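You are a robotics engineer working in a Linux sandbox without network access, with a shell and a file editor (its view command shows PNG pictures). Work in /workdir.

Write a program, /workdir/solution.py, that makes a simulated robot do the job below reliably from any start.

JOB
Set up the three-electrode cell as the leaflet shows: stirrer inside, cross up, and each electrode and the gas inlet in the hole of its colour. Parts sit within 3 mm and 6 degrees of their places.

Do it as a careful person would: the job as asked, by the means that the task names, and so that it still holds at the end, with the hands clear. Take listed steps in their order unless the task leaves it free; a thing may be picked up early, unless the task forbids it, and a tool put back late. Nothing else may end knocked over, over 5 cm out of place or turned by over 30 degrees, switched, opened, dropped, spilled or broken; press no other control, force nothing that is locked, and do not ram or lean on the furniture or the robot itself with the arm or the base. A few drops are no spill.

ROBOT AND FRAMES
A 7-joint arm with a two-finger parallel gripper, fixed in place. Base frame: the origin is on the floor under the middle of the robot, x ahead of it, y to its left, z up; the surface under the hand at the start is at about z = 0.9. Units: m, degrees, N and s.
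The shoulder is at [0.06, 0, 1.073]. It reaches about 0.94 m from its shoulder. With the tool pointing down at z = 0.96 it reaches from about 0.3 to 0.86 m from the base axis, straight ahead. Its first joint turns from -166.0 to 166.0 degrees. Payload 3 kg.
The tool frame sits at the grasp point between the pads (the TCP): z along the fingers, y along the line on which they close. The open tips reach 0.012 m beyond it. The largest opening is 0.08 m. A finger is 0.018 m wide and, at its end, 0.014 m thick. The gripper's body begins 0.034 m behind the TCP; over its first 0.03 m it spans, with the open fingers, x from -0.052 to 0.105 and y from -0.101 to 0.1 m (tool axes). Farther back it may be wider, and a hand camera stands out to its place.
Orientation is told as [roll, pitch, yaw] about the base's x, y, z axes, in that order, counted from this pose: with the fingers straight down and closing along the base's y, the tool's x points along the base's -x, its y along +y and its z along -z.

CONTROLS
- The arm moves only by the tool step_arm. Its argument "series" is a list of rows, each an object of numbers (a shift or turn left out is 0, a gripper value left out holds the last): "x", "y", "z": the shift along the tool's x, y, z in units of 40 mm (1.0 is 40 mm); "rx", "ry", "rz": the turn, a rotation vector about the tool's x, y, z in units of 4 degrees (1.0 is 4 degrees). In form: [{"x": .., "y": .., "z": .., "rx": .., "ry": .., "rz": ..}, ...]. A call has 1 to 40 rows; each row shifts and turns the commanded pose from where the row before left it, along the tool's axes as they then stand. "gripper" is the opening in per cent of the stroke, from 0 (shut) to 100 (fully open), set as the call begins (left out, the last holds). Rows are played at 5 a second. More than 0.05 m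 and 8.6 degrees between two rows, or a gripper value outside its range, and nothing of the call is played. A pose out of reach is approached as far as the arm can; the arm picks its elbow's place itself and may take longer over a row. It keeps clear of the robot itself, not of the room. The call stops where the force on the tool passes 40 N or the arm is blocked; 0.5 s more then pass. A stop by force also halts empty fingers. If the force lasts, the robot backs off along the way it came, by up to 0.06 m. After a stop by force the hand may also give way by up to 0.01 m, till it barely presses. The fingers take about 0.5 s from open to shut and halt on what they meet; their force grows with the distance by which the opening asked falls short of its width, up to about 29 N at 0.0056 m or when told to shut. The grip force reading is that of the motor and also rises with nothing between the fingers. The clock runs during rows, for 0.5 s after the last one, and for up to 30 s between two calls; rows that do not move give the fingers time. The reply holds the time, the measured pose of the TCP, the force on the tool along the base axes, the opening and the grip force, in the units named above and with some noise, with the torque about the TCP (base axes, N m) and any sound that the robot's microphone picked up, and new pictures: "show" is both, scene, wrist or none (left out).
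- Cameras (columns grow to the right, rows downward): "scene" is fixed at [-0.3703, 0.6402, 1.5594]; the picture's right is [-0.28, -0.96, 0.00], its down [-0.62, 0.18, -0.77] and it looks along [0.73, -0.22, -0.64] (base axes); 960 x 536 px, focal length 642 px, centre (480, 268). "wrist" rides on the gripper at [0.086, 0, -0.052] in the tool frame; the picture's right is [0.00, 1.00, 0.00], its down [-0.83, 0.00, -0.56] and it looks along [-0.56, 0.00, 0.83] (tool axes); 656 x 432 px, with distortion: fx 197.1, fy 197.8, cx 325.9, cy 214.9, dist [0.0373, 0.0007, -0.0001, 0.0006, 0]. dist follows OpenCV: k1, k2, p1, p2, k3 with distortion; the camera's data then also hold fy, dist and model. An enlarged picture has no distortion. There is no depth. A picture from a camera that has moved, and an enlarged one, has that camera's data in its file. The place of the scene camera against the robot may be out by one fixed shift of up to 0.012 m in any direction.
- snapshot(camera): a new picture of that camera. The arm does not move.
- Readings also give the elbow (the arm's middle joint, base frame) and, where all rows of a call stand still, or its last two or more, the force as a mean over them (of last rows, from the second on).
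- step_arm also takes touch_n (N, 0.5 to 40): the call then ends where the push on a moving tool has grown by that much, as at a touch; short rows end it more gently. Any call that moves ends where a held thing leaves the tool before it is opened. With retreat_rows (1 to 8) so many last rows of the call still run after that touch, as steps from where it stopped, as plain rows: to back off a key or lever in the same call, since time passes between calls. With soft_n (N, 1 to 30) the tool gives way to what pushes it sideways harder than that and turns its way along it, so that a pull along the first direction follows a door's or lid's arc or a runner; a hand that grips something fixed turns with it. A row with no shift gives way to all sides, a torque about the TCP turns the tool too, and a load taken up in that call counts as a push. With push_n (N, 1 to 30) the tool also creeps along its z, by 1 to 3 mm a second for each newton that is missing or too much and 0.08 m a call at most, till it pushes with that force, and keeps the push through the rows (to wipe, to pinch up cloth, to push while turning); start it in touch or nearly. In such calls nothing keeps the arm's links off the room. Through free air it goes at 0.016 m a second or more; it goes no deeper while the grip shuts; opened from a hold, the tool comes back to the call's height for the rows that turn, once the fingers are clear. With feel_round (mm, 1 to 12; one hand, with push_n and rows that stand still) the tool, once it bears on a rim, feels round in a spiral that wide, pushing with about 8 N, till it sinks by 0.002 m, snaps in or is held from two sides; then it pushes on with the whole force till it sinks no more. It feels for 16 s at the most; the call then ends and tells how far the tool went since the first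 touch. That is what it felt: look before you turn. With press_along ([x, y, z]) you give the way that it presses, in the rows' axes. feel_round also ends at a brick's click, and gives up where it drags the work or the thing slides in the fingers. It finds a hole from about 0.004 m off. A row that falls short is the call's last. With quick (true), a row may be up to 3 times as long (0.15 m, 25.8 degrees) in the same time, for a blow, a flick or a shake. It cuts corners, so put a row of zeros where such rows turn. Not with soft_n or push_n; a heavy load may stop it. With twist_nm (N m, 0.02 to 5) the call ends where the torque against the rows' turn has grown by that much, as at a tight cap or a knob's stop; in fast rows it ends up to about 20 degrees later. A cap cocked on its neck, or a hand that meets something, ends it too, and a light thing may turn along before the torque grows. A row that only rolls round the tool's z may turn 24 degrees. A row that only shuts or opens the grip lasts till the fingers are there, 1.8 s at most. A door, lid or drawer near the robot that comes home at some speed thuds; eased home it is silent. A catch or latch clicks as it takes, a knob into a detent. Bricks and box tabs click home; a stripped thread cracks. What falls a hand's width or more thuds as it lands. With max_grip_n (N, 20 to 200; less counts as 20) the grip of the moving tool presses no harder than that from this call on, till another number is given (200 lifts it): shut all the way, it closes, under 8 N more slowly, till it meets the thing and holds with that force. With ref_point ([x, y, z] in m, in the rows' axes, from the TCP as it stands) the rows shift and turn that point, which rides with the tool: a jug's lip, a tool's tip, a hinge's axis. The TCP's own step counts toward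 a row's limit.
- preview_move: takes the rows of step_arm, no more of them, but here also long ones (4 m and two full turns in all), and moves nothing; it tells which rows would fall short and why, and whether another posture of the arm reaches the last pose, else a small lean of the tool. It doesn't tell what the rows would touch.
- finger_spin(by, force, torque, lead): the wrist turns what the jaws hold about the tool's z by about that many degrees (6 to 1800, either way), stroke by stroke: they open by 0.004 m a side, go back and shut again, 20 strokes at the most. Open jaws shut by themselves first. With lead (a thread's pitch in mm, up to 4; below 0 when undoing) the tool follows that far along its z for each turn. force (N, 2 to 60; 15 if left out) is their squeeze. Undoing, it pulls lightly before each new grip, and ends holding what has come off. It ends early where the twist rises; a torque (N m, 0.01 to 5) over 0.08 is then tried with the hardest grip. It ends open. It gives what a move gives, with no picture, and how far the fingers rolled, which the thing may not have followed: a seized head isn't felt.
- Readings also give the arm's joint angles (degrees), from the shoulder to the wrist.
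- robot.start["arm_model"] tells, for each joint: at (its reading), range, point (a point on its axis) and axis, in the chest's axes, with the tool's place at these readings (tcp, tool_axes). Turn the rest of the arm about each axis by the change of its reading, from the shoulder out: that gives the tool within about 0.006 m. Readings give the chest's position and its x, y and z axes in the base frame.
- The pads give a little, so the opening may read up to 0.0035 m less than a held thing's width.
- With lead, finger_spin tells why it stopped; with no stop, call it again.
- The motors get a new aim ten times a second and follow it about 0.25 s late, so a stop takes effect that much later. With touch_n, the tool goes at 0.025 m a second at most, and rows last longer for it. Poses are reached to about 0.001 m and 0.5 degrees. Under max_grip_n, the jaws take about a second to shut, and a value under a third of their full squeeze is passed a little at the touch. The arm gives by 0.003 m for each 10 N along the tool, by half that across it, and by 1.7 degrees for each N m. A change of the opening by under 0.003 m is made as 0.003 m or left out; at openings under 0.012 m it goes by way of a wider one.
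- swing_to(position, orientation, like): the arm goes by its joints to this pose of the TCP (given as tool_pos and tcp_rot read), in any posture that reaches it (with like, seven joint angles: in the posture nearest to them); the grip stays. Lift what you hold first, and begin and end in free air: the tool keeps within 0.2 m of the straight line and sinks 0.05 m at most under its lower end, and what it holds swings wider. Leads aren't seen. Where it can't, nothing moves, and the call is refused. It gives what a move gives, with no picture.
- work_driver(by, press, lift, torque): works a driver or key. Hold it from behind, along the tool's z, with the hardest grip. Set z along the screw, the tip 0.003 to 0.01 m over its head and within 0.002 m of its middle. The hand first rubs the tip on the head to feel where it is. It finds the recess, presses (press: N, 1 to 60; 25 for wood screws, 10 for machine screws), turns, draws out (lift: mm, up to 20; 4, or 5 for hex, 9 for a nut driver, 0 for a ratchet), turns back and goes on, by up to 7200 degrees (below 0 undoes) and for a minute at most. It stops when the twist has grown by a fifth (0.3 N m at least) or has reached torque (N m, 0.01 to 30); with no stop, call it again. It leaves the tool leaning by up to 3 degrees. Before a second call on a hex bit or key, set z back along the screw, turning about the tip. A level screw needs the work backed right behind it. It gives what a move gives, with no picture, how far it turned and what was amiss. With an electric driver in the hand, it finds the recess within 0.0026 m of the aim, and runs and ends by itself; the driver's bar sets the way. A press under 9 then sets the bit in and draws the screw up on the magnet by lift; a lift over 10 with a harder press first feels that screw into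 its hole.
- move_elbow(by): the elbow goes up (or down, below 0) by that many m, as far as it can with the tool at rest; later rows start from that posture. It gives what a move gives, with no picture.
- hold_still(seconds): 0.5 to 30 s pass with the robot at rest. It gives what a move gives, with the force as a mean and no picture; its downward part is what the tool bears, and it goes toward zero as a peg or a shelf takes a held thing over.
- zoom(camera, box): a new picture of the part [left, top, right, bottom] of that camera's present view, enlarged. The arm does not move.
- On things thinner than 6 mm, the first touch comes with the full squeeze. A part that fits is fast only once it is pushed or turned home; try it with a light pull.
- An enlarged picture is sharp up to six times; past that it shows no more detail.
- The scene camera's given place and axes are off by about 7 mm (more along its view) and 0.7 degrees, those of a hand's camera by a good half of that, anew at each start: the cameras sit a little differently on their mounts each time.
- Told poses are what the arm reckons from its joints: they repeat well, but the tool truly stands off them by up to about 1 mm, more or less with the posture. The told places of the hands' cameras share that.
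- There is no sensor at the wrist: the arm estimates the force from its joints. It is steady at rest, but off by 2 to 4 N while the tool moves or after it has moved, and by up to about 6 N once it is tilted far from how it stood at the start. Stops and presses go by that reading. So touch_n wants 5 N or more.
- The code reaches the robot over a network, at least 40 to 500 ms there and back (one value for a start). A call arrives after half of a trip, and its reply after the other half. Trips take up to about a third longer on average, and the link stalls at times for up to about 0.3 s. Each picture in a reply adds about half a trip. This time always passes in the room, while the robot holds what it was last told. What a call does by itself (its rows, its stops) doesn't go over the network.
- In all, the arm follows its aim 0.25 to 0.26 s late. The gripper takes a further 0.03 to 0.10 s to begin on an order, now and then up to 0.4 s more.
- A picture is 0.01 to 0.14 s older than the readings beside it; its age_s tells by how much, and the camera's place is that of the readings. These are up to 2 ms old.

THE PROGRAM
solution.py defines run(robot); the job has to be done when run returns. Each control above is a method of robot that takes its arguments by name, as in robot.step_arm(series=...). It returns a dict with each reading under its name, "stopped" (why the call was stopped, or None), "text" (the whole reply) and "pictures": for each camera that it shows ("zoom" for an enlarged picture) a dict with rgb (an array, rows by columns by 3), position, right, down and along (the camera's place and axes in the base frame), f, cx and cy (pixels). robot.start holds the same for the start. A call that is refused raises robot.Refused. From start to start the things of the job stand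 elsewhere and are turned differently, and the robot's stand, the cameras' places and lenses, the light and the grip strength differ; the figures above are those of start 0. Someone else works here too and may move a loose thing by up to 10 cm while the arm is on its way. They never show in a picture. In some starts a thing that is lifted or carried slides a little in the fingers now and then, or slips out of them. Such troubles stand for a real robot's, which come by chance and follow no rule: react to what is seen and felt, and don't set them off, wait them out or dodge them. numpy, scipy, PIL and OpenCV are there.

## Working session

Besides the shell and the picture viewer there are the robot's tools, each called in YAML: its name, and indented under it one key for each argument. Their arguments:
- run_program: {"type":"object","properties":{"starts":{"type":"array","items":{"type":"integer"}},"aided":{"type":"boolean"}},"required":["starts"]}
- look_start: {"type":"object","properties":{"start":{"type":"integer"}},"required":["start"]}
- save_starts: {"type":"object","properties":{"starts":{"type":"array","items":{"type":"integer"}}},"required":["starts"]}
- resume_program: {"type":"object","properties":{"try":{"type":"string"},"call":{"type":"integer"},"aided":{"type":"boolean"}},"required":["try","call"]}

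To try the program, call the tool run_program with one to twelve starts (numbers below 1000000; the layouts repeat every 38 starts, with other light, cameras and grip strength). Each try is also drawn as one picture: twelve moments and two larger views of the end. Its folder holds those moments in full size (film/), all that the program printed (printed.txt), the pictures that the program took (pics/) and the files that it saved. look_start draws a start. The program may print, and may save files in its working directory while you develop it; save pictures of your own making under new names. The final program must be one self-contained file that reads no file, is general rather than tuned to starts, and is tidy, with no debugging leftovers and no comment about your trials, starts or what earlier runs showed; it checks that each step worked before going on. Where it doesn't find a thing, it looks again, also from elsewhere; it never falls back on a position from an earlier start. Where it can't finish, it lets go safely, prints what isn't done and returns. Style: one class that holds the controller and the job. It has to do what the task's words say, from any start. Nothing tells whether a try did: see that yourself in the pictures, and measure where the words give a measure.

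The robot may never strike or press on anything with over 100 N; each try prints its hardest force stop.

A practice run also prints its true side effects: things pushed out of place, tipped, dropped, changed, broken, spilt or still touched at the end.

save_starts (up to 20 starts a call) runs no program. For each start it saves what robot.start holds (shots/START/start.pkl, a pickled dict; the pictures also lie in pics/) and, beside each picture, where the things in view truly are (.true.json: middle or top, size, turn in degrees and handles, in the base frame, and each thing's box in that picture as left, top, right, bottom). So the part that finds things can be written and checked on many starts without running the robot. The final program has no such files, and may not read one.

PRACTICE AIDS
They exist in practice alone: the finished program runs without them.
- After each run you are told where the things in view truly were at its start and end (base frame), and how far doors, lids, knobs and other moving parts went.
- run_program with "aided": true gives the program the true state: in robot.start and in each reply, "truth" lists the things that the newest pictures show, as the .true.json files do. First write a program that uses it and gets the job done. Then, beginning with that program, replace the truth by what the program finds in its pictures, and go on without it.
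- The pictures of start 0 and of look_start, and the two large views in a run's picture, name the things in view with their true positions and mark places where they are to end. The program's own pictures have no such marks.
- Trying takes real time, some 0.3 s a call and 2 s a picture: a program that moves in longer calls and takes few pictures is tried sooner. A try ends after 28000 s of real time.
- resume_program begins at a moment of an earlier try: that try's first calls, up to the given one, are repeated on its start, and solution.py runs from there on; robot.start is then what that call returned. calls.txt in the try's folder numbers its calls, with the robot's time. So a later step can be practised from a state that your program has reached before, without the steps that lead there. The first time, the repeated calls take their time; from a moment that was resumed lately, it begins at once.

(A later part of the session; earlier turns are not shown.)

```bash
cd /workdir && sed -n 700,1060p solution.py
```

```text
            far, near = apply(inv(self.poses["leaflet"]), [place, eye])
            crossing = near + (far - near) * near[2] / (near[2] - far[2])
            if far[2] < 6 and abs(crossing[0]) < 210 and crossing[1] < 305:
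                return False
        foot = place - (0, 0, half_height(name, pose))
        if foot[2] < self.bench + 15:
            hiding = {"stand", "lid"} if name == "glass" else {"stand"} - {name}
            if self.distances(line(foot, eye, 80), set(self.poses) - hiding).min() == 0:
                return False
        elif name in self.handled and self.distances(foot[None], (name,))[0] > 6:
            return False
        if is_lying(pose) and self.distances(place[None], (name,))[0] == 0:
            return False
        return (norm(place[:2] - SHOULDER[:2]) < 1020
                and all(other != name or norm(place - empty) > 15 for other, empty in self.phantoms))

    def best_fit(self, name, candidates):
        """Of pairs of a view and a rough pose, the pose that fits its view best, or None.

        A stirrer that fits poorly may lie on the lid's rest, or lean on its edge.
        """
        fits = []
        for view, guess in candidates:
            if self.plausible(name, guess, view):
                turns = name in ("stand", "stirrer") or is_lying(guess)
                spread = (6, 6, 4, 4, 4, 10) if name == "lid" else (6, 6, 0, 0, 0, 10 * turns)
                pose, share, _ = self.fit(shape_of(name, guess), guess, [view], spread, 9 if name == "stand" else 3)
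                fits.append((share, pose, view))
        fits.sort(key=lambda fit: -fit[0])
        if name == "stirrer" and fits and fits[0][0] < 0.85:
            for (_, pose, view), way in itertools.product(fits[:4], range(0, 361, 60)):
                if pose[2, 3] < self.bench + 15:
                    guess = tipped(name, pose, 22 * (way > 0), way)
                    pose, share, _ = self.fit(name, guess, [view], (6, 6, 4, 8, 8, 10), 3)
                    fits.append((share - 0.06, pose, view))
        share, pose, _ = max(fits, key=lambda fit: fit[0], default=(0, None, None))
        return pose if share > LEAST_SHARE[name] else None

    def spot(self, name, views, levels, middle, half):
        """The pose of a thing, on one of the levels, in whichever of the views shows it best; or None."""
        candidates = [(view, guess) for view in views for height, lying in levels
                      for guess in self.guesses(name, view, self.bench + height, lying, middle, half)]
        return self.best_fit(name, candidates)

    def follow(self, name, views, half):
        """The pose of a known thing if the views show it within half of where it was, else None."""
        old = self.poses[name]
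        middle = middle_of(name, old)
        z = middle[2] - half_height(name, old)
        near = [(view, guess) for view in views * (name != "stand")
                for guess in self.guesses(name, view, z, is_lying(old), middle, half)]
        return self.best_fit(name, [(view, old) for view in views] + near)

    def find_leaflet(self, view, middle):
        """Takes the leaflet's pose from where its print matches the view best; returns whether it matches."""
        shades = np.array([[float(digit) for digit in row] for row in LEAFLET_PRINT]).ravel()
        x, y = np.meshgrid(np.arange(-200, 201, 20), np.arange(290, 0, -20))
        face = apply(frame(turn=(LEAFLET_LEAN, 0, 0)), np.c_[x.ravel(), y.ravel(), 0 * x.ravel()]) + (-2, 2.5, 0)
        grey = cv2.GaussianBlur(view["rgb"].mean(2), (0, 0), 3)
        layers = np.dstack([grey, view["free"]])

        def match(places, yaw):
            feet = np.c_[places, np.full(len(places), self.bench)]
            pixels = np.float32(self.project(view, apply(frame(yaw=yaw), face) + feet[:, None]))
            seen, weight = cv2.split(cv2.remap(layers, pixels[..., 0], pixels[..., 1], cv2.INTER_LINEAR))
            total = weight.sum(1, keepdims=True) + 1e-6
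            a, b = (part - (part * weight).sum(1, keepdims=True) / total for part in (seen, shades))
            alike = (a * b * weight).sum(1) / np.sqrt((a * a * weight).sum(1) * (b * b * weight).sum(1) + 1e-6)
            return alike * np.minimum(total[:, 0] / 180, 1)

        places = middle[:2] + np.mgrid[-330:331:15, -330:331:15].reshape(2, -1).T
        yaws = bearing(middle - SHOULDER) - 90 + np.arange(-70, 71, 5)
        scores = np.array([match(places, yaw) for yaw in yaws])
        row, column = np.unravel_index(scores.argmax(), scores.shape)
        first = np.array([*places[column], yaws[row]])
        result = minimize(lambda v: -match(v[None, :2], v[2])[0], first, method="Nelder-Mead",
                          options={"initial_simplex": first + np.r_[np.zeros((1, 3)), np.diag((8, 8, 3))],
                                   "xatol": 0.3})
        if -result.fun <= 0.65:
            return False
        self.poses["leaflet"] = frame((*result.x[:2], self.bench), result.x[2]) @ frame(turn=(LEAFLET_LEAN, 0, 0))
        return True

    # ------------------------------------------------------------------ looking

    def aimed(self, eye, yaw, pitch):
        """The tool's pose that puts the camera at eye."""
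        tool = frame(eye, yaw) @ frame(turn=(0, pitch, 0)) @ FINGERS_DOWN
        return tool @ frame(-self.mount[:3, 3])

    def go_to_see(self, point, distance, slant=30.0, rolls=(0, 45, -45, 90, -85, 135, 180)):
        """Takes the camera to where it sees a point from about this distance and slant; returns whether it can."""
        azimuth = bearing(point - SHOULDER)
        for further, flatter in ((0, 0), (40, 0), (40, 12), (100, 12), (130, 25), (200, 25)):
            for roll in rolls:
                yaw, angle = azimuth + roll, np.radians(slant + flatter)
                ray = heading(yaw) * np.sin(angle) - (0, 0, np.cos(angle))
                eye = point - ray * (distance + further)
                tool = self.aimed(eye, yaw, min(0.0, 36 - slant - flatter))
                if (self.in_reach(tool) and self.room(tool, self.gap) > 15
                        and self.distances(line(eye, point - 45 * ray, 30), ("glass",)).min() > 5):
                    self.travel(tool)
                    return True
        return False

    def overlook(self, azimuth, radius, pitch):
        """Takes the camera high over the bench."""
        eye = (SHOULDER + radius * heading(azimuth)) * (1, 1, 0) + (0, 0, self.bench + 430)
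        self.travel(self.aimed(eye, azimuth, pitch))

    def find_stand(self):
        """Finds the leaflet and the stand, starting where the scene camera looks; returns the view of them."""
        scene = self.robot.start["pictures"]["scene"]
        eye, ray = 1000 * np.array(scene["position"]), np.array(scene["along"])
        azimuth = bearing(eye + ray * (self.bench - eye[2]) / ray[2] - SHOULDER)
        self.poses.pop("stand", None)
        for aside, radius in itertools.islice(self.lookouts, len(LOOKOUTS)):
            self.overlook(azimuth + aside, radius, -10)
            view, middle = self.picture(), SHOULDER + 650 * heading(azimuth + aside)
            if self.find_leaflet(view, middle):
                stand = self.spot("stand", [view], LEVELS["stand"], middle, 400)
                if stand is not None:
                    self.poses["stand"] = stand
                    return view
        raise RuntimeError("the stand and the leaflet were not found")

    def vantages(self, point):
        """Poses of the tool that show a point from all round, each moved as little as reach and room ask."""
        azimuth = bearing(point - SHOULDER)
        changes = itertools.product((0, 30, 60, 90, 130, -30, -60), (0, 30, 60), (0, 12, 24, 36, -12, -24))
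        changes = sorted(changes, key=lambda change: np.abs(change).sum())
        for roll, pitch, aside, height in ((-60, 15, 0, 180), (0, 0, 90, 170), (0, 0, -90, 170),
                                           (0, -20, 0, 140), (90, 0, 0, 140), (180, 12, 0, 150)):
            for back, up, lean in changes:
                pivot = frame(point - back * heading(azimuth), azimuth) @ frame(turn=(0, -lean, 0))
                tool = pivot @ frame(yaw=roll) @ frame(turn=(0, pitch, 0)) @ frame((0, aside, height + up))
                tool = tool @ FINGERS_DOWN
                ray = apply(inv(tool @ self.mount), point)
                if ray[2] > 0.8 * norm(ray) and self.in_reach(tool) and self.room(tool, self.gap) > 15:
                    yield tool
                    break

    def calibrate(self):
        """Works out how the camera really sits on the hand, from views of the stand all round."""
        stand, views = self.poses["stand"], []
        for tool in self.vantages(apply(stand, (0, 0, RING_FLOOR))):
            self.travel(tool)
            views.append(self.picture_of(stand, 85, 0, 40))
        if len(views) < 4:
            raise RuntimeError("there is no room to look at the stand")
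        fits, ring, plate = [], np.eye(4), frame((0, SOLIDS["stand"][0][3], 0))
        for _ in range(2):
            for quarter, pivot in [(0, ring), *itertools.product((90, 180, 270), (ring, plate))]:
                pose, _, mount = self.fit("stand", stand @ pivot @ frame(yaw=quarter) @ inv(pivot), views,
                                          (8, 8, 0.5, 0, 0, 3), 12, mount_spread=(4, 4, 5, 0.4, 0.4, 0.4))
                fits.append(([self.share(view, "stand", pose, mount, 1.0) for view in views], pose, mount))
            shares, stand, mount = max(fits, key=lambda fit: sum(fit[0]))
        if min(shares) < 0.5 or np.mean(shares) < 0.78:
            raise RuntimeError("the views of the stand do not agree")
        self.poses["stand"], self.mount, self.bench, self.calibrated = stand, mount, stand[2, 3], True

    def survey(self, needed):
        """Brings all poses up to date; looks from more places till the stand and a part are found."""
        azimuth = bearing(self.poses["stand"][:3, 3] - SHOULDER)
        missing = [name for name in ("stand", *STEPS) if name not in self.done and name != self.held]
        self.overview = []
        for aside, radius, pitch in ((0, 480, 3), (24, 500, 3), (-24, 500, 3), (8, 400, 15)):
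            self.overlook(azimuth + aside, radius, pitch)
            views = [self.picture(corner, np.add(corner, 0.4))
                     for corner in itertools.product((0.14, 0.46), (0, 0.28))]
            middle = SHOULDER + 640 * heading(azimuth + aside)
            self.overview += views
            for name in list(missing):
                pose = self.follow(name, views, 12) if name in self.poses else None
                if pose is None:
                    levels = LEVELS[name] if name in self.handled else LEVELS[name][:1]
                    pose = self.spot(name, views, levels, middle, 440)
                if pose is not None:
                    self.update(name, pose)
                    missing.remove(name)
            self.place_holder()
            self.feet += [pose[:2, 3] for pose in self.poses.values()]
            if "stand" not in missing and needed not in missing:
                return
        self.phantoms = []
        raise RuntimeError(f"the {TITLES['stand' if 'stand' in missing else needed]} was not found")

    def update(self, name, pose):
        """Takes a new pose for a thing; what sits on the stand goes along with it."""
        if name == "stand":
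            for part in self.done:
                self.poses[part] = pose @ inv(self.poses[name]) @ self.poses[part]
        self.poses[name] = pose

    def place_holder(self):
        """The holder stands under the row of electrodes that are still in it."""
        slots = {"blue": -60, "green": -20, "yellow": 20, "red": 60}
        known = [(slot, self.poses[name][:3, 3]) for name, slot in slots.items() if name in self.poses
                 and name not in self.handled]
        if len(known) > 1 or known and "holder" in self.poses:
            (first, start), (_, end) = known[0], known[-1]
            yaw = bearing(end - start if len(known) > 1 else self.poses["holder"][:3, 0])
            self.poses["holder"] = frame((*start[:2], self.bench), yaw) @ frame((-first, 0, 0))

    def close_view(self, name, pose, margin):
        wide, _, radius, _, _, high = SOLIDS[name][0]
        return self.picture_of(pose, 1.3 * wide + radius + margin, -18 * (name == self.held), high)

    def recheck(self, name, spread, margin=6.0):
        """Measures anew a thing that is in view from here."""
        view = self.close_view(name, self.poses[name], margin)
        pose, share, _ = self.fit(name, self.poses[name], [view], spread, 3)
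        if share < 0.27:
            raise RuntimeError(f"the {TITLES[name]} is not where it was")
        self.update(name, pose)

    # ------------------------------------------------------------------ choosing grips

    def place_of(self, name):
        """Where a part belongs."""
        if name in HOLES:
            return self.poses["lid"] @ frame((*HOLES[name], LID_TOP))
        height = {"glass": 0, "stirrer": GLASS_FLOOR, "lid": LID_SEAT - RING_FLOOR}[name]
        return self.poses["stand"] @ frame((0, 0, RING_FLOOR + height))

    def placings(self, name, in_hand, places):
        """Those of the places that the hand can bring a part to, as (merit, place), the best first.

        A grip that is still to be made has to leave more room than one that has been made.
        """
        options, known = [], self.poses.pop(name, None)
        near = ("lid", "holder") if name in HOLES else ("glass",) * (name == "stirrer")
        for place in places:
            tool = place @ inv(in_hand)
            if self.in_reach(tool) and self.in_reach(shifted(tool, (0, 0, GRIPS[name][4] + 22))):
                room = self.room(tool, GRIPS[name][3], near)
                if room > (0.5 if in_hand is self.in_hand else 2.0):
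                    options.append((min(room, 15) - abs(self.roll(tool) - 20) / 400, place))
        if known is not None:
            self.poses[name] = known
        return sorted(options, key=lambda option: -option[0])

    def seatings(self, name, in_hand):
        """The placings that bring a part to where it belongs; the stirrer is let go above its place."""
        if 180 - lean_of(in_hand) > SLANTS[name][1]:
            return []
        place = shifted(self.place_of(name), (0, 0, STIRRER_FALL * (name == "stirrer")))
        yaws = range(0, 360, {"stirrer": 90, "lid": 360}.get(name, 5))
        return self.placings(name, in_hand, [place @ frame(yaw=yaw) for yaw in yaws])

    def floor_under(self, name, pose):
        return max(apply(pose, self.thing_points(name))[:, 2].min(), self.bench)

    def grips(self, name, pose, slant):
        """The grips at a slant to the part's axis that there is room for, as (merit, grip, opening).

        A grip is the tool's pose in the part's frame.
        """
        tips, _, opening, _, entry = GRIPS[name]
        yaws, lying, leaning = range(0, 360, 10), is_lying(pose), is_leaning(name, pose)
        if name == "stirrer":
            tips, opening, yaws = (1.5, 40, yaws) if slant else (tips, opening, range(45, 360, 90))
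        if name == "lid":
            yaws = [yaw for yaw in range(0, 360, 5) if 44 < yaw % 180 < 136]
        if leaning:
            yaws = [yaw for yaw in yaws if abs(pose[2, :3] @ heading(yaw + 90)) < 0.06]
        floor = self.floor_under(name, pose) if lying else self.bench + LID_REST_TOP * leaning
        asides = (0, 3, -3) if name in HOLES else (0,)
        for pitch, yaw, aside in itertools.product({slant, -slant}, (0, 180) if lying else yaws, asides):
            pads = frame((0, 0, tips + 9 * abs(heading(slant)).sum()), yaw) @ frame(turn=(0, pitch, 0))
            tool = pose @ pads @ frame((aside, 0, 3)) @ FINGERS_DOWN
            lowest = apply(tool, [(-9, 0, 12), (9, 0, 12)])[:, 2].min()
            tool = shifted(tool, (0, 0, max(floor + 1.5 - lowest, 0)))
            way = [tool @ frame((0, 0, -back)) for back in (0, 25, HOVER)]
            lifted = shifted(tool, (0, 0, entry + 25 if name in HOLES and not lying else 15))
            if tool[2, 2] < -0.5 and all(self.in_reach(stop) for stop in (*way, lifted)):
                near = (name, "holder") if name in HOLES and not lying else (name,)
                room = min(self.room(stop, opening, near) for stop in way)
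                if room > 2.5:
                    yield min(room, 20) - abs(self.roll(tool) - 10) / 60 - abs(aside) / 3, inv(pose) @ tool, opening

    def choose_grip(self, name, pose):
        """The best grip and its opening, and whether the part can go to its place in it; or None."""
        fallback, slants = None, [slant for slant in (0, 10, 20, 30, 38, 45, 52) if slant <= SLANTS[name][0]]
        for slant in (45, 40, 50, 35, 55, 70, 90, 110) if is_lying(pose) else slants:
            options, seatings = [], {}
            for merit, grip, opening in self.grips(name, pose, slant):
                kind = round(grip[2, 0], 1), round(inv(grip)[0, 3]), round(bearing(grip[:3, 1])) * (name == "lid")
                if kind not in seatings:
                    seatings[kind] = self.seatings(name, inv(grip))[:1]
                options.append((bool(seatings[kind]), merit + sum(m for m, _ in seatings[kind]), grip, opening))
            if options:
                direct, _, grip, opening = max(options, key=lambda option: option[:2])
                if direct:
                    return grip, opening, True
                fallback = fallback or (grip, opening, False)
        return fallback

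    def choose_touch(self, name, pose, spot, place, gap):
        """How best to set one finger tip down at a spot and take a part along to a place, as a grip; or None."""
        in_glass = name == "stirrer" and self.is_home(name)
        near = (name, "glass", "stand") if in_glass else (name,)
        ends = [shifted(pose, share * (place - pose)[:3, 3]) for share in (0, 0.25, 0.5, 0.75)] + [place]
        nears = [() if is_lying(pose) else near] + [near] * 6
        best, best_room = None, 0.6
        for slant in (0,) if in_glass else (0, 15, 30, 45, 50, 55):
            for pitch, yaw, side, lead in itertools.product({slant, -slant}, range(0, 360, 4), (1, -1), (-4, 0, 4)):
                tip = np.array([-9 * np.sign(pitch), side * (gap / 2 + 7 + lead), 12])
                grip = inv(pose) @ frame(spot, yaw) @ frame(turn=(0, pitch, 0)) @ FINGERS_DOWN @ frame(-tip)
                way = [end @ grip for end in ends] + [end @ grip @ frame((0, 0, -HOVER)) for end in (pose, place)]
                rooms = (self.room(tool, gap, skip) if self.in_reach(tool) else 0 for tool, skip in zip(way, nears))
                rooms = list(itertools.takewhile(lambda room: room > 1, rooms))
                if len(rooms) == len(way):
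                    if in_glass:
                        finger = apply(inv(place) @ pose @ grip, (self.finger + (0, gap / 2, 0)) * (1, side, 1))
                        rooms.append(26.4 - norm(finger[:, :2], axis=1).max())
                    if min(*rooms, 15) - abs(lead) / 10 > best_room:
                        best, best_room = grip, min(*rooms, 15) - abs(lead) / 10
            if best_room > 4:
                break
        return best

    def strokes(self, name, pose):
        """Ways to move a part with a finger tip, as (spot, shift): from its top, or from beside one that rolls."""
        middle, (_, _, radius, _, _, high) = middle_of(name, pose), SOLIDS[name][0]
        if not is_lying(pose):
            return [(middle + (0, 0, high / 2), length * heading(angle))
                    for length in (45, 80) for angle in range(0, 360, 30) if name in ("stirrer", "lid")]
        floor = self.floor_under(name, pose) + 3.5
        low, top = min(solid[4] for solid in SOLIDS[name]), max(solid[5] for solid in SOLIDS[name])
        spots = apply(pose, [(0, 0, top + 14), (0, 0, low - 14),
                             (0, radius + 16, high / 2), (0, -radius - 16, high / 2)])
        return [(np.array([*spot[:2], floor]), length * heading(bearing(middle - spot) + turn))
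                for spot in spots for turn in (0, -35, 35) for length in (55, 95)]

    def choose_stroke(self, name, pose):
        """For a part that can't be gripped where it is: a touch, its opening and a freer place; or None."""
        points, options = apply(pose, self.thing_points(name)), []
        for spot, shift in self.strokes(name, pose):
            first, *later = (self.distances(points + share * shift, (name,)).min() for share in (0, 0.3, 0.6, 1))
            outward = norm((pose[:3, 3] + shift - SHOULDER)[:2])
            if min(later) > min(first, 3) and self.distances(spot[None] + (0, 0, 8), (name,))[0] > 6:
                merit = min(later[-1], 100) - max(outward - 780, 520 - outward, 0)
                options.append((merit, spot, shifted(pose, shift)))
        for _, spot, place in sorted(options, key=lambda option: -option[0])[:10]:
            touch = self.choose_touch(name, pose, spot, place, 80)
            if touch is not None:
                return touch, 80, place
        return None

    def choose_hold(self, name):
        """How to take hold of a part: a grip and its opening, and the place to draw it to if it is only a touch."""
        grip = self.choose_grip(name, self.poses[name])
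        return (*grip[:2], None) if grip else self.choose_stroke(name, self.poses[name])

    def free_spots(self):
        """Bare spots of the bench among the things on it, with room and within easy reach; the best first."""
        hull = cv2.convexHull(np.float32(self.feet))
        spots = np.array([(*(SHOULDER + radius * heading(azimuth))[:2], self.bench)
                          for radius in range(440, 761, 40) for azimuth in range(-160, 160, 4)])
        inside = np.array([cv2.pointPolygonTest(hull, tuple(spot[:2]), True) for spot in spots])
```

```bash
cd /workdir && sed -n 1060,1412p solution.py
```

```text
        inside = np.array([cv2.pointPolygonTest(hull, tuple(spot[:2]), True) for spot in spots])
        seen, dark = np.zeros((2, len(spots)), bool)
        cells = tuple(np.int32((spots[:, 1::-1] + 1000) / 4).T)
        for view in self.overview:
            rgb, shown = self.top_view(view, self.bench, (0, 0), 1000, 4.0)
            seen |= shown[cells]
            dark |= cv2.dilate(np.uint8(shown & (rgb.mean(2) < 0.68)), np.ones((21, 21), np.uint8))[cells] > 0
        merit = (np.minimum(self.distances(spots + (0, 0, 20)), 130) + np.minimum(inside, 0) / 3
                 - norm(spots - self.tool[:3, 3], axis=1) / 15 + 100 * (seen & ~dark))
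        return [spots[k] for k in np.argsort(-merit) if inside[k] > -120][:16]

    def resting_places(self):
        """Places to set the held part down, from which it is a grip nearer to its own; the best first."""
        name, spots = self.held, self.free_spots()
        attitudes = [np.eye(4)] * (name not in HOLES)
        if name in HOLES or is_lying(self.picked_from):
            closing = bearing(inv(self.in_hand)[:3, 1])
            attitudes += [frame(turn=(0, 90, 0)) @ frame(yaw=side - closing) for side in (90, -90)]
        for attitude, spot in itertools.product(attitudes, spots):
            attitude = shifted(attitude, (0, 0, -apply(attitude, self.thing_points(name))[:, 2].min()))
            turns = [frame(spot, yaw) @ attitude for yaw in range(0, 360, 30)]
            for _, place in self.placings(name, self.in_hand, turns)[:4]:
                choice = self.choose_grip(name, place)
                if choice and (choice[2] or is_lying(place) and lean_of(choice[0]) > 124):
                    yield place

    # ------------------------------------------------------------------ the steps

    def hover_over(self, name, aside):
        """Goes to where the fingers point at a part, or aside of there; returns the choice of hold."""
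        choice = self.choose_hold(name)
        if choice is None:
            if aside and self.go_to_see(middle_of(name, self.poses[name]), 170):
                return None
            if aside:
                self.forget(name)
            raise RuntimeError(f"there is no room to grip the {TITLES[name]}")
        hover = self.poses[name] @ choice[0] @ frame((0, 0, -HOVER))
        inward = -heading(bearing(hover[:3, 3] - SHOULDER))
        stops = [shifted(hover @ frame((0, side, -back)), inward * pull)
                 for pull in (0, 50) for back in (20, 60) for side in (75, -75)] * aside
        self.travel(max(filter(self.in_reach, stops), key=lambda tool: min(self.room(tool, 80), 25), default=hover))
        return choice

    def measure(self, name):
        """Measures a part from two places and ends above it; returns the choice of hold."""
        views, sightings = [], []
        for aside, margin in ((True, 25), (False, 8)):
            choice = self.hover_over(name, aside)
            if aside:
                self.set_gap(80)
            views.append(self.close_view(name, self.poses[name], margin))
            sightings.append(self.follow(name, views[-1:], margin + 10))
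            if sightings[-1] is None:
                self.forget(name)
                raise RuntimeError(f"the {TITLES[name]} is not where it was")
            self.poses[name] = sightings[-1]
        self.poses[name] = pose = self.triangulate(name, sightings, views)
        return choice if pose[:3, 2] @ sightings[0][:3, 2] > 0.99 else self.hover_over(name, False)

    def forget(self, name):
        """Drops a sighting that came to nothing, so that the next search passes over that place."""
        self.phantoms = self.phantoms[-2:] + [(name, middle_of(name, self.poses.pop(name)))]

    def triangulate(self, name, sightings, views):
        """The pose of a part that agrees with its sightings in two views."""
        points = [middle_of(name, sighting) for sighting in sightings]
        rays = [(point - self.eye(view)) / norm(point - self.eye(view)) for point, view in zip(points, views)]
        lengths = np.linalg.lstsq(np.c_[rays[0], -rays[1]], points[1] - points[0], rcond=None)[0]
        pose = shifted(sightings[1], rays[1] * np.clip(lengths[1], -15, 15))
        axis = np.cross(*(np.cross(ray, sighting[:3, 2]) for ray, sighting in zip(rays, sightings)))
        if name in HOLES and is_lying(pose) and norm(axis) > 0.12:
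            rise = np.degrees(np.arcsin(axis[2] / norm(axis))) * np.sign(axis @ pose[:3, 2])
            yaw = bearing(axis * (axis @ pose[:3, 2]))
            pose = frame(middle_of(name, pose), yaw) @ frame(turn=(0, 90 - rise, 0)) @ frame((0, 0, -12))
        if name == "stirrer":
            pose = pose @ frame(yaw=90 * round(turn_of(inv(pose) @ sightings[0])[2] / 90))
            pose = self.fit(name, pose, views, (3, 3, 3, 8, 8, 5), 2)[0]
            pose = pose if is_leaning(name, pose) else tipped(name, pose, 0, 0)
        tilt = {"lid": 8, "glass": 0.5, "stirrer": 0.5}.get(name, 4 if is_lying(pose) else 1.5)
        turn = 5 * (name in ("lid", "stirrer") or is_lying(pose))
        shape = shape_of(name, pose)
        pose = self.fit(shape, pose, views, (3, 3, 3, tilt, tilt, turn), 2)[0]
        if min(self.share(view, shape, pose, self.mount, 0.6) for view in views) < 0.65 * LEAST_SHARE[name]:
            raise RuntimeError(f"two views of the {TITLES[name]} do not agree")
        return pose

    def draw(self, pose, touch, place):
        """Takes a part from its pose to a place with the tip of one finger."""
        goal = pose @ touch
        self.feel(goal, [-48 * goal[:3, 2], (0, 0, 5), (0, 0, -2)], (4, 4, 1))
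        if (self.tool - goal)[2, 3] < 2:
            self.glide([place @ inv(pose) @ self.tool], 1.5, touch_n=15.0)
        self.glide([shifted(self.tool, (0, 0, 5)), self.tool @ frame((0, 0, -60))], 8)

    def pinch(self, width, opening):
        """Centres the stirrer and holds it softly, so that it will fall straight.

        Its cross is so low that the fingers may close over it, or on the disc below it. The
        opening then tells which way to shift them.
        """
        for tries_left in range(4, -1, -1):
            for gap in (width - 1.4, width + 5, width - 1.4):
                self.set_gap(gap)
            if abs(self.gap - width) < 0.9 or not tries_left:
                return
            rise = np.sign(self.gap - width)
            self.set_gap(opening)
            self.feel(self.tool, [(0, 0, rise)], [4])

    def pick(self, name, grip, opening):
        """Grips a part and lifts it."""
        self.set_gap(opening)
        pose = self.poses[name]
        goal = pose @ grip
        self.glide([goal @ frame((0, 0, 15 - HOVER))], 10)
        self.feel(goal, np.outer((-30, -10, 0), goal[:3, 2]), (5, 5, 4))
        if norm((goal - self.tool)[:3, 3]) > 2.5:
            raise RuntimeError(f"the fingers met something before they were round the {TITLES[name]}")
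        width = 21.4 if name == "stirrer" and lean_of(grip) < 175 else GRIPS[name][1]
        if name == "stirrer":
            self.pinch(width, opening)
            pose = shifted(pose, (0, 0, (self.tool - goal)[2, 3]))
        else:
            self.set_gap(0)
        if abs(self.gap - width) > (0.9 if name == "stirrer" else 2.0):
            raise RuntimeError(f"the fingers did not close on the {TITLES[name]} as they should")
        self.held, self.held_width, self.picked_from = name, self.gap, self.poses.pop(name)
        self.in_hand = inv(self.tool) @ pose
        self.in_hand[1, 3], self.sight_error = 0.0, np.eye(4)
        self.sight_error = self.see_in_hand() @ inv(self.in_hand)
        self.sight_error[1, 3] = 0.0
        if name in HOLES and not is_lying(pose):
            self.slots.setdefault(name, frame(pose[:3, 3]))
            self.glide([shifted(self.tool, (0, 0, GRIPS[name][4] + 25))], 8)
        else:
            self.withdraw(30)

    def see_in_hand(self):
        """The held part's pose in the tool's frame as the camera sees it; it may have sunk and swung."""
        name, pose = self.held, self.tool @ self.sight_error @ self.in_hand
        if name == "stirrer":
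            return self.in_hand
        pads = apply(inv(pose) @ self.tool, (0, 0, 3))
        pivot = frame(apply(pose, (0, 0, pads[2])), bearing(self.tool[:3, 1]) - 90)
        shape, spread = name, (2, 0.3, 3, 0.4, 3, 3 * (name == "lid"))
        if name in HOLES:
            shape, spread = "held " + name, (0, 0.4, 3, 0, 5, 0)
        view = self.close_view(name, pose, 10)
        best, best_share = None, 0.25
        for swung, sunk in itertools.product((0, -15, 15), (0, 4, 8, 12, 16)):
            if best_share < 1:
                guess = pivot @ frame(turn=(0, swung, 0)) @ frame((0, 0, -sunk)) @ inv(pivot) @ pose
                seen, share, _ = self.fit(shape, guess, [view], spread, 3, pivot)
                if share > best_share:
                    best, best_share = seen, share + 0.1
        if best is None:
            raise RuntimeError(f"the {TITLES[name]} is not to be seen in the fingers")
        return inv(self.tool) @ best

    def measure_in_hand(self):
        """Takes account of how the part has moved in the fingers; returns whether it has moved much."""
        seen = inv(self.sight_error) @ self.see_in_hand()
        slid = middle_of(self.held, seen) - middle_of(self.held, self.in_hand)
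        swung = norm(turn_of(seen @ inv(self.in_hand))) > 3.0
        self.in_hand = seen if swung else shifted(self.in_hand, slid if norm(slid[::2]) > 1 else (0, slid[1], 0))
        return swung or norm(slid) > 4

    def lower(self, place, entry, beyond):
        """Lowers the held part to a place and a little beyond, slowly at its entry; returns whether it touched."""
        goal = place @ inv(self.in_hand)
        self.glide([shifted(goal, (0, 0, entry + 16))], 10)
        lead = apply(self.in_hand, (0, 0, -46 * (self.held in HOLES)))
        stages = np.outer((entry + 8, entry + 2, entry - 6, -beyond), (0, 0, 1))
        return self.feel(goal, stages, (4, 4, 1.5, 3), lead)

    def miss(self, place):
        return (self.tool @ self.in_hand - place)[:3, 3]

    def insert(self, place):
        """Lowers the held part into its seat, feeling round if it bears on a rim; returns whether it is in."""
        name, entry = self.held, GRIPS[self.held][4]
        self.lower(place, entry, 0 if name == "stirrer" else 2.5)
        for _ in range(2 * (name in ("glass", "lid"))):
            if self.miss(place)[2] > 2.0 and norm(self.miss(place)[:2]) < 4:
                self.play([{"z": 0.0}] * 3, push_n=9.0, feel_round=2.5, press_along=(-self.tool[2, :3]).tolist())
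                self.feel(shifted(self.tool, (0, 0, -self.miss(place)[2])), [(0, 0, -2.5)], [3])
        if self.miss(place)[2] > 2.5 or norm(self.miss(place)[:2]) > 4:
            self.glide([shifted(self.tool, (0, 0, entry + 22 - self.miss(place)[2]))], 8)
            return False
        return True

    def let_go(self):
        """Opens the fingers and draws them back from the part."""
        name, self.held = self.held, None
        self.poses[name] = self.tool @ self.in_hand
        self.set_gap(self.gap + GRIPS[name][3] - GRIPS[name][1])
        self.glide([self.tool @ frame((0, 0, -60))], 12)

    def bring(self, find_seatings, base=None):
        """Takes the held part into a seat on a base and lets it go there; returns the seat, or None.

        An electrode's tip that misses its hole is tried to either side across the pads, where its
        place is least sure.
        """
        name = self.held
        nudges = [0, 0, 1.5, -1.5, 3, -3] if name in HOLES else [0, 0, 0]
        for _ in range(len(nudges) + 3):
            seatings = find_seatings()
            if not seatings or not nudges:
                break
            place = seatings[0][1]
            self.travel(shifted(place, (0, 0, HOVERS.get(name, 68))) @ inv(self.in_hand))
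            if base and (self.tool @ self.mount)[2, 2] < -0.55:
                on_base = inv(self.poses[base]) @ place
                self.recheck(base, (1.5, 1.5, 0.3, 0.2, 0.2, 1) if base == "lid" else (1.5, 1.5, 0, 0, 0, 1))
                place = self.poses[base] @ on_base
            across = heading(bearing(self.tool[:3, 1]) + 90)
            if not self.measure_in_hand() and self.insert(shifted(place, nudges.pop(0) * across)):
                self.let_go()
                return place
        return None

    def put_down(self):
        """Sets the held part down where it can be gripped anew."""
        name = self.held
        if name in self.slots:
            turns = [self.slots[name] @ frame(yaw=yaw) for yaw in range(0, 360, 10)]
            if self.bring(lambda: self.placings(name, self.in_hand, turns)) is not None:
                return
        for place in itertools.islice(self.resting_places(), 3):
            self.travel(shifted(place, (0, 0, 30)) @ inv(self.in_hand))
            if not self.measure_in_hand() and self.lower(place, 4, 7):
                return self.let_go()
        self.set_down_anyhow()

    def look_at_place(self, name):
        """The pose of a part that is at or near its place, as seen from close by."""
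        self.poses[name] = place = self.place_of(name)
        top = apply(place, (0, 0, SOLIDS[name][0][5]))
        if not self.go_to_see(top, 170, {"glass": 12, "stirrer": 6}.get(name, 30)):
            raise RuntimeError(f"there is no room to look at the {TITLES[name]}")
        view = self.close_view(name, place, 18)
        if name == "stirrer":
            pose = self.follow(name, [view], 17)
        else:
            shape = "seated glass" if name == "glass" else name
            pose, share, _ = self.fit(shape, place, [view], (2, 2, 0, 0, 0, 2 * (name == "lid")), 3)
            pose = pose if share > 0.55 and norm((pose - place)[:3, 3]) < 3 else None
        if pose is None:
            del self.poses[name]
            raise RuntimeError(f"the {TITLES[name]} does not sit in its place")
        return pose

    def confirm(self, name):
        """Makes sure that a part sits in its place."""
        pose, place = self.look_at_place(name), self.place_of(name)
        if name == "lid":
            self.poses[name] = pose
        for tries_left in (3, 2, 1, 0) if name == "stirrer" else ():
            pose = pose @ frame(yaw=90 * round(turn_of(inv(pose) @ place)[2] / 90))
            slack = 1.0 if tries_left else 1.5
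            if norm((pose - place)[:2, 3]) < 2 * slack and abs(turn_of(inv(pose) @ place)[2]) < 4 * slack:
                break
            if not tries_left:
                raise RuntimeError("the stirrer is not in the middle of the glass")
            touch = self.choose_touch(name, pose, apply(pose, (0, 0, 13)), place, 56)
            if touch is None:
                raise RuntimeError("there is no room to centre the stirrer")
            self.set_gap(56)
            self.travel(pose @ touch @ frame((0, 0, -60)))
            self.draw(pose, touch, place)
            pose = self.look_at_place(name)
        self.done.append(name)

    def is_home(self, name):
        """Whether a part has been found in its seat, as after a fall."""
        off = (self.poses[name] - self.place_of(name))[:3, 3]
        return name in self.handled and norm(off[:2]) < (20 if name == "stirrer" else 5) and abs(off[2]) < 3

    def install(self, name):
        """Brings a part to its place, or to where it can be gripped better."""
        self.survey(name)
        if not self.held and not self.is_home(name):
            grip, opening, place = self.measure(name)
            self.handled.add(name)
            if place is not None:
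                return self.draw(self.poses[name], grip, place)
            self.pick(name, grip, opening)
        base = "lid" if name in HOLES else "stand"
        if self.held and self.bring(lambda: self.seatings(name, self.in_hand), base) is None:
            return self.put_down()
        self.confirm(name)

    def back_off(self):
        """Takes the hand up and away from whatever it is close to."""
        if self.tool[2, 3] < self.bench + 200:
            if not self.held:
                self.set_gap(min(max(self.gap + 8, 24), 80))
            self.glide([self.tool @ frame((0, 0, -HOVER))], 12)

    def persist(self, step, finished, tries=TRIES):
        """Repeats a step, whatever goes wrong in it, till it is finished or the tries are used up."""
        for _ in range(tries):
            if finished():
                break
            try:
                self.back_off()
                step()
            except (RuntimeError, LookupError, ValueError, self.robot.Refused) as trouble:
                print(f"Trouble: {trouble}.")

    def get_bearings(self):
        """Finds the stand and the leaflet, and calibrates the camera."""
        self.glide([shifted(self.tool, (0, 0, max(1255 - self.tool[2, 3], 0)))], 40)
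        view = self.find_stand()
        self.calibrate()
        self.find_leaflet(view, self.poses["leaflet"][:3, 3])

    def set_down_anyhow(self):
        """Lowers the held part as it hangs onto a bare spot and lets it go."""
        name, spot = self.held, self.free_spots()[0]
        pose = self.tool @ self.in_hand
        foot = np.array([*pose[:2, 3], apply(pose, self.thing_points(name))[:, 2].min()])
        self.travel(shifted(self.tool, spot - foot + (0, 0, 30)))
        self.feel(self.tool, [(0, 0, -45)], [3])
        self.let_go()

    def do_steps(self, names):
        """Installs each part whose base is in place, and ends each step with an empty hand."""
        for name in names:
            if STEPS[name] in ("stand", *self.done):
                self.persist(lambda: self.install(name), lambda: name in self.done)
                self.persist(self.put_down, lambda: not self.held, 1)
                self.persist(self.set_down_anyhow, lambda: not self.held, 2)

    def run(self):
        """Does the whole job, looks at the electrodes once more and takes the hand clear."""
        self.persist(self.get_bearings, lambda: self.calibrated, 5)
        if self.calibrated:
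            self.do_steps(STEPS)
            for name in [name for name in HOLES if name in self.done]:
                self.done.remove(name)
                self.persist(lambda: self.confirm(name), lambda: name in self.done, 1)
                self.do_steps([name])
            azimuth = bearing(self.poses["stand"][:3, 3] - SHOULDER)
            self.persist(lambda: self.overlook(azimuth, 480, 3), lambda: self.tool[2, 3] > self.bench + 330, 3)
        left = [TITLES[name] for name in STEPS if name not in self.done]
        print(f"Not in place: {', '.join(left)}." if left else "The cell is set up.")


def run(robot):
    CellBuilder(robot).run()
```

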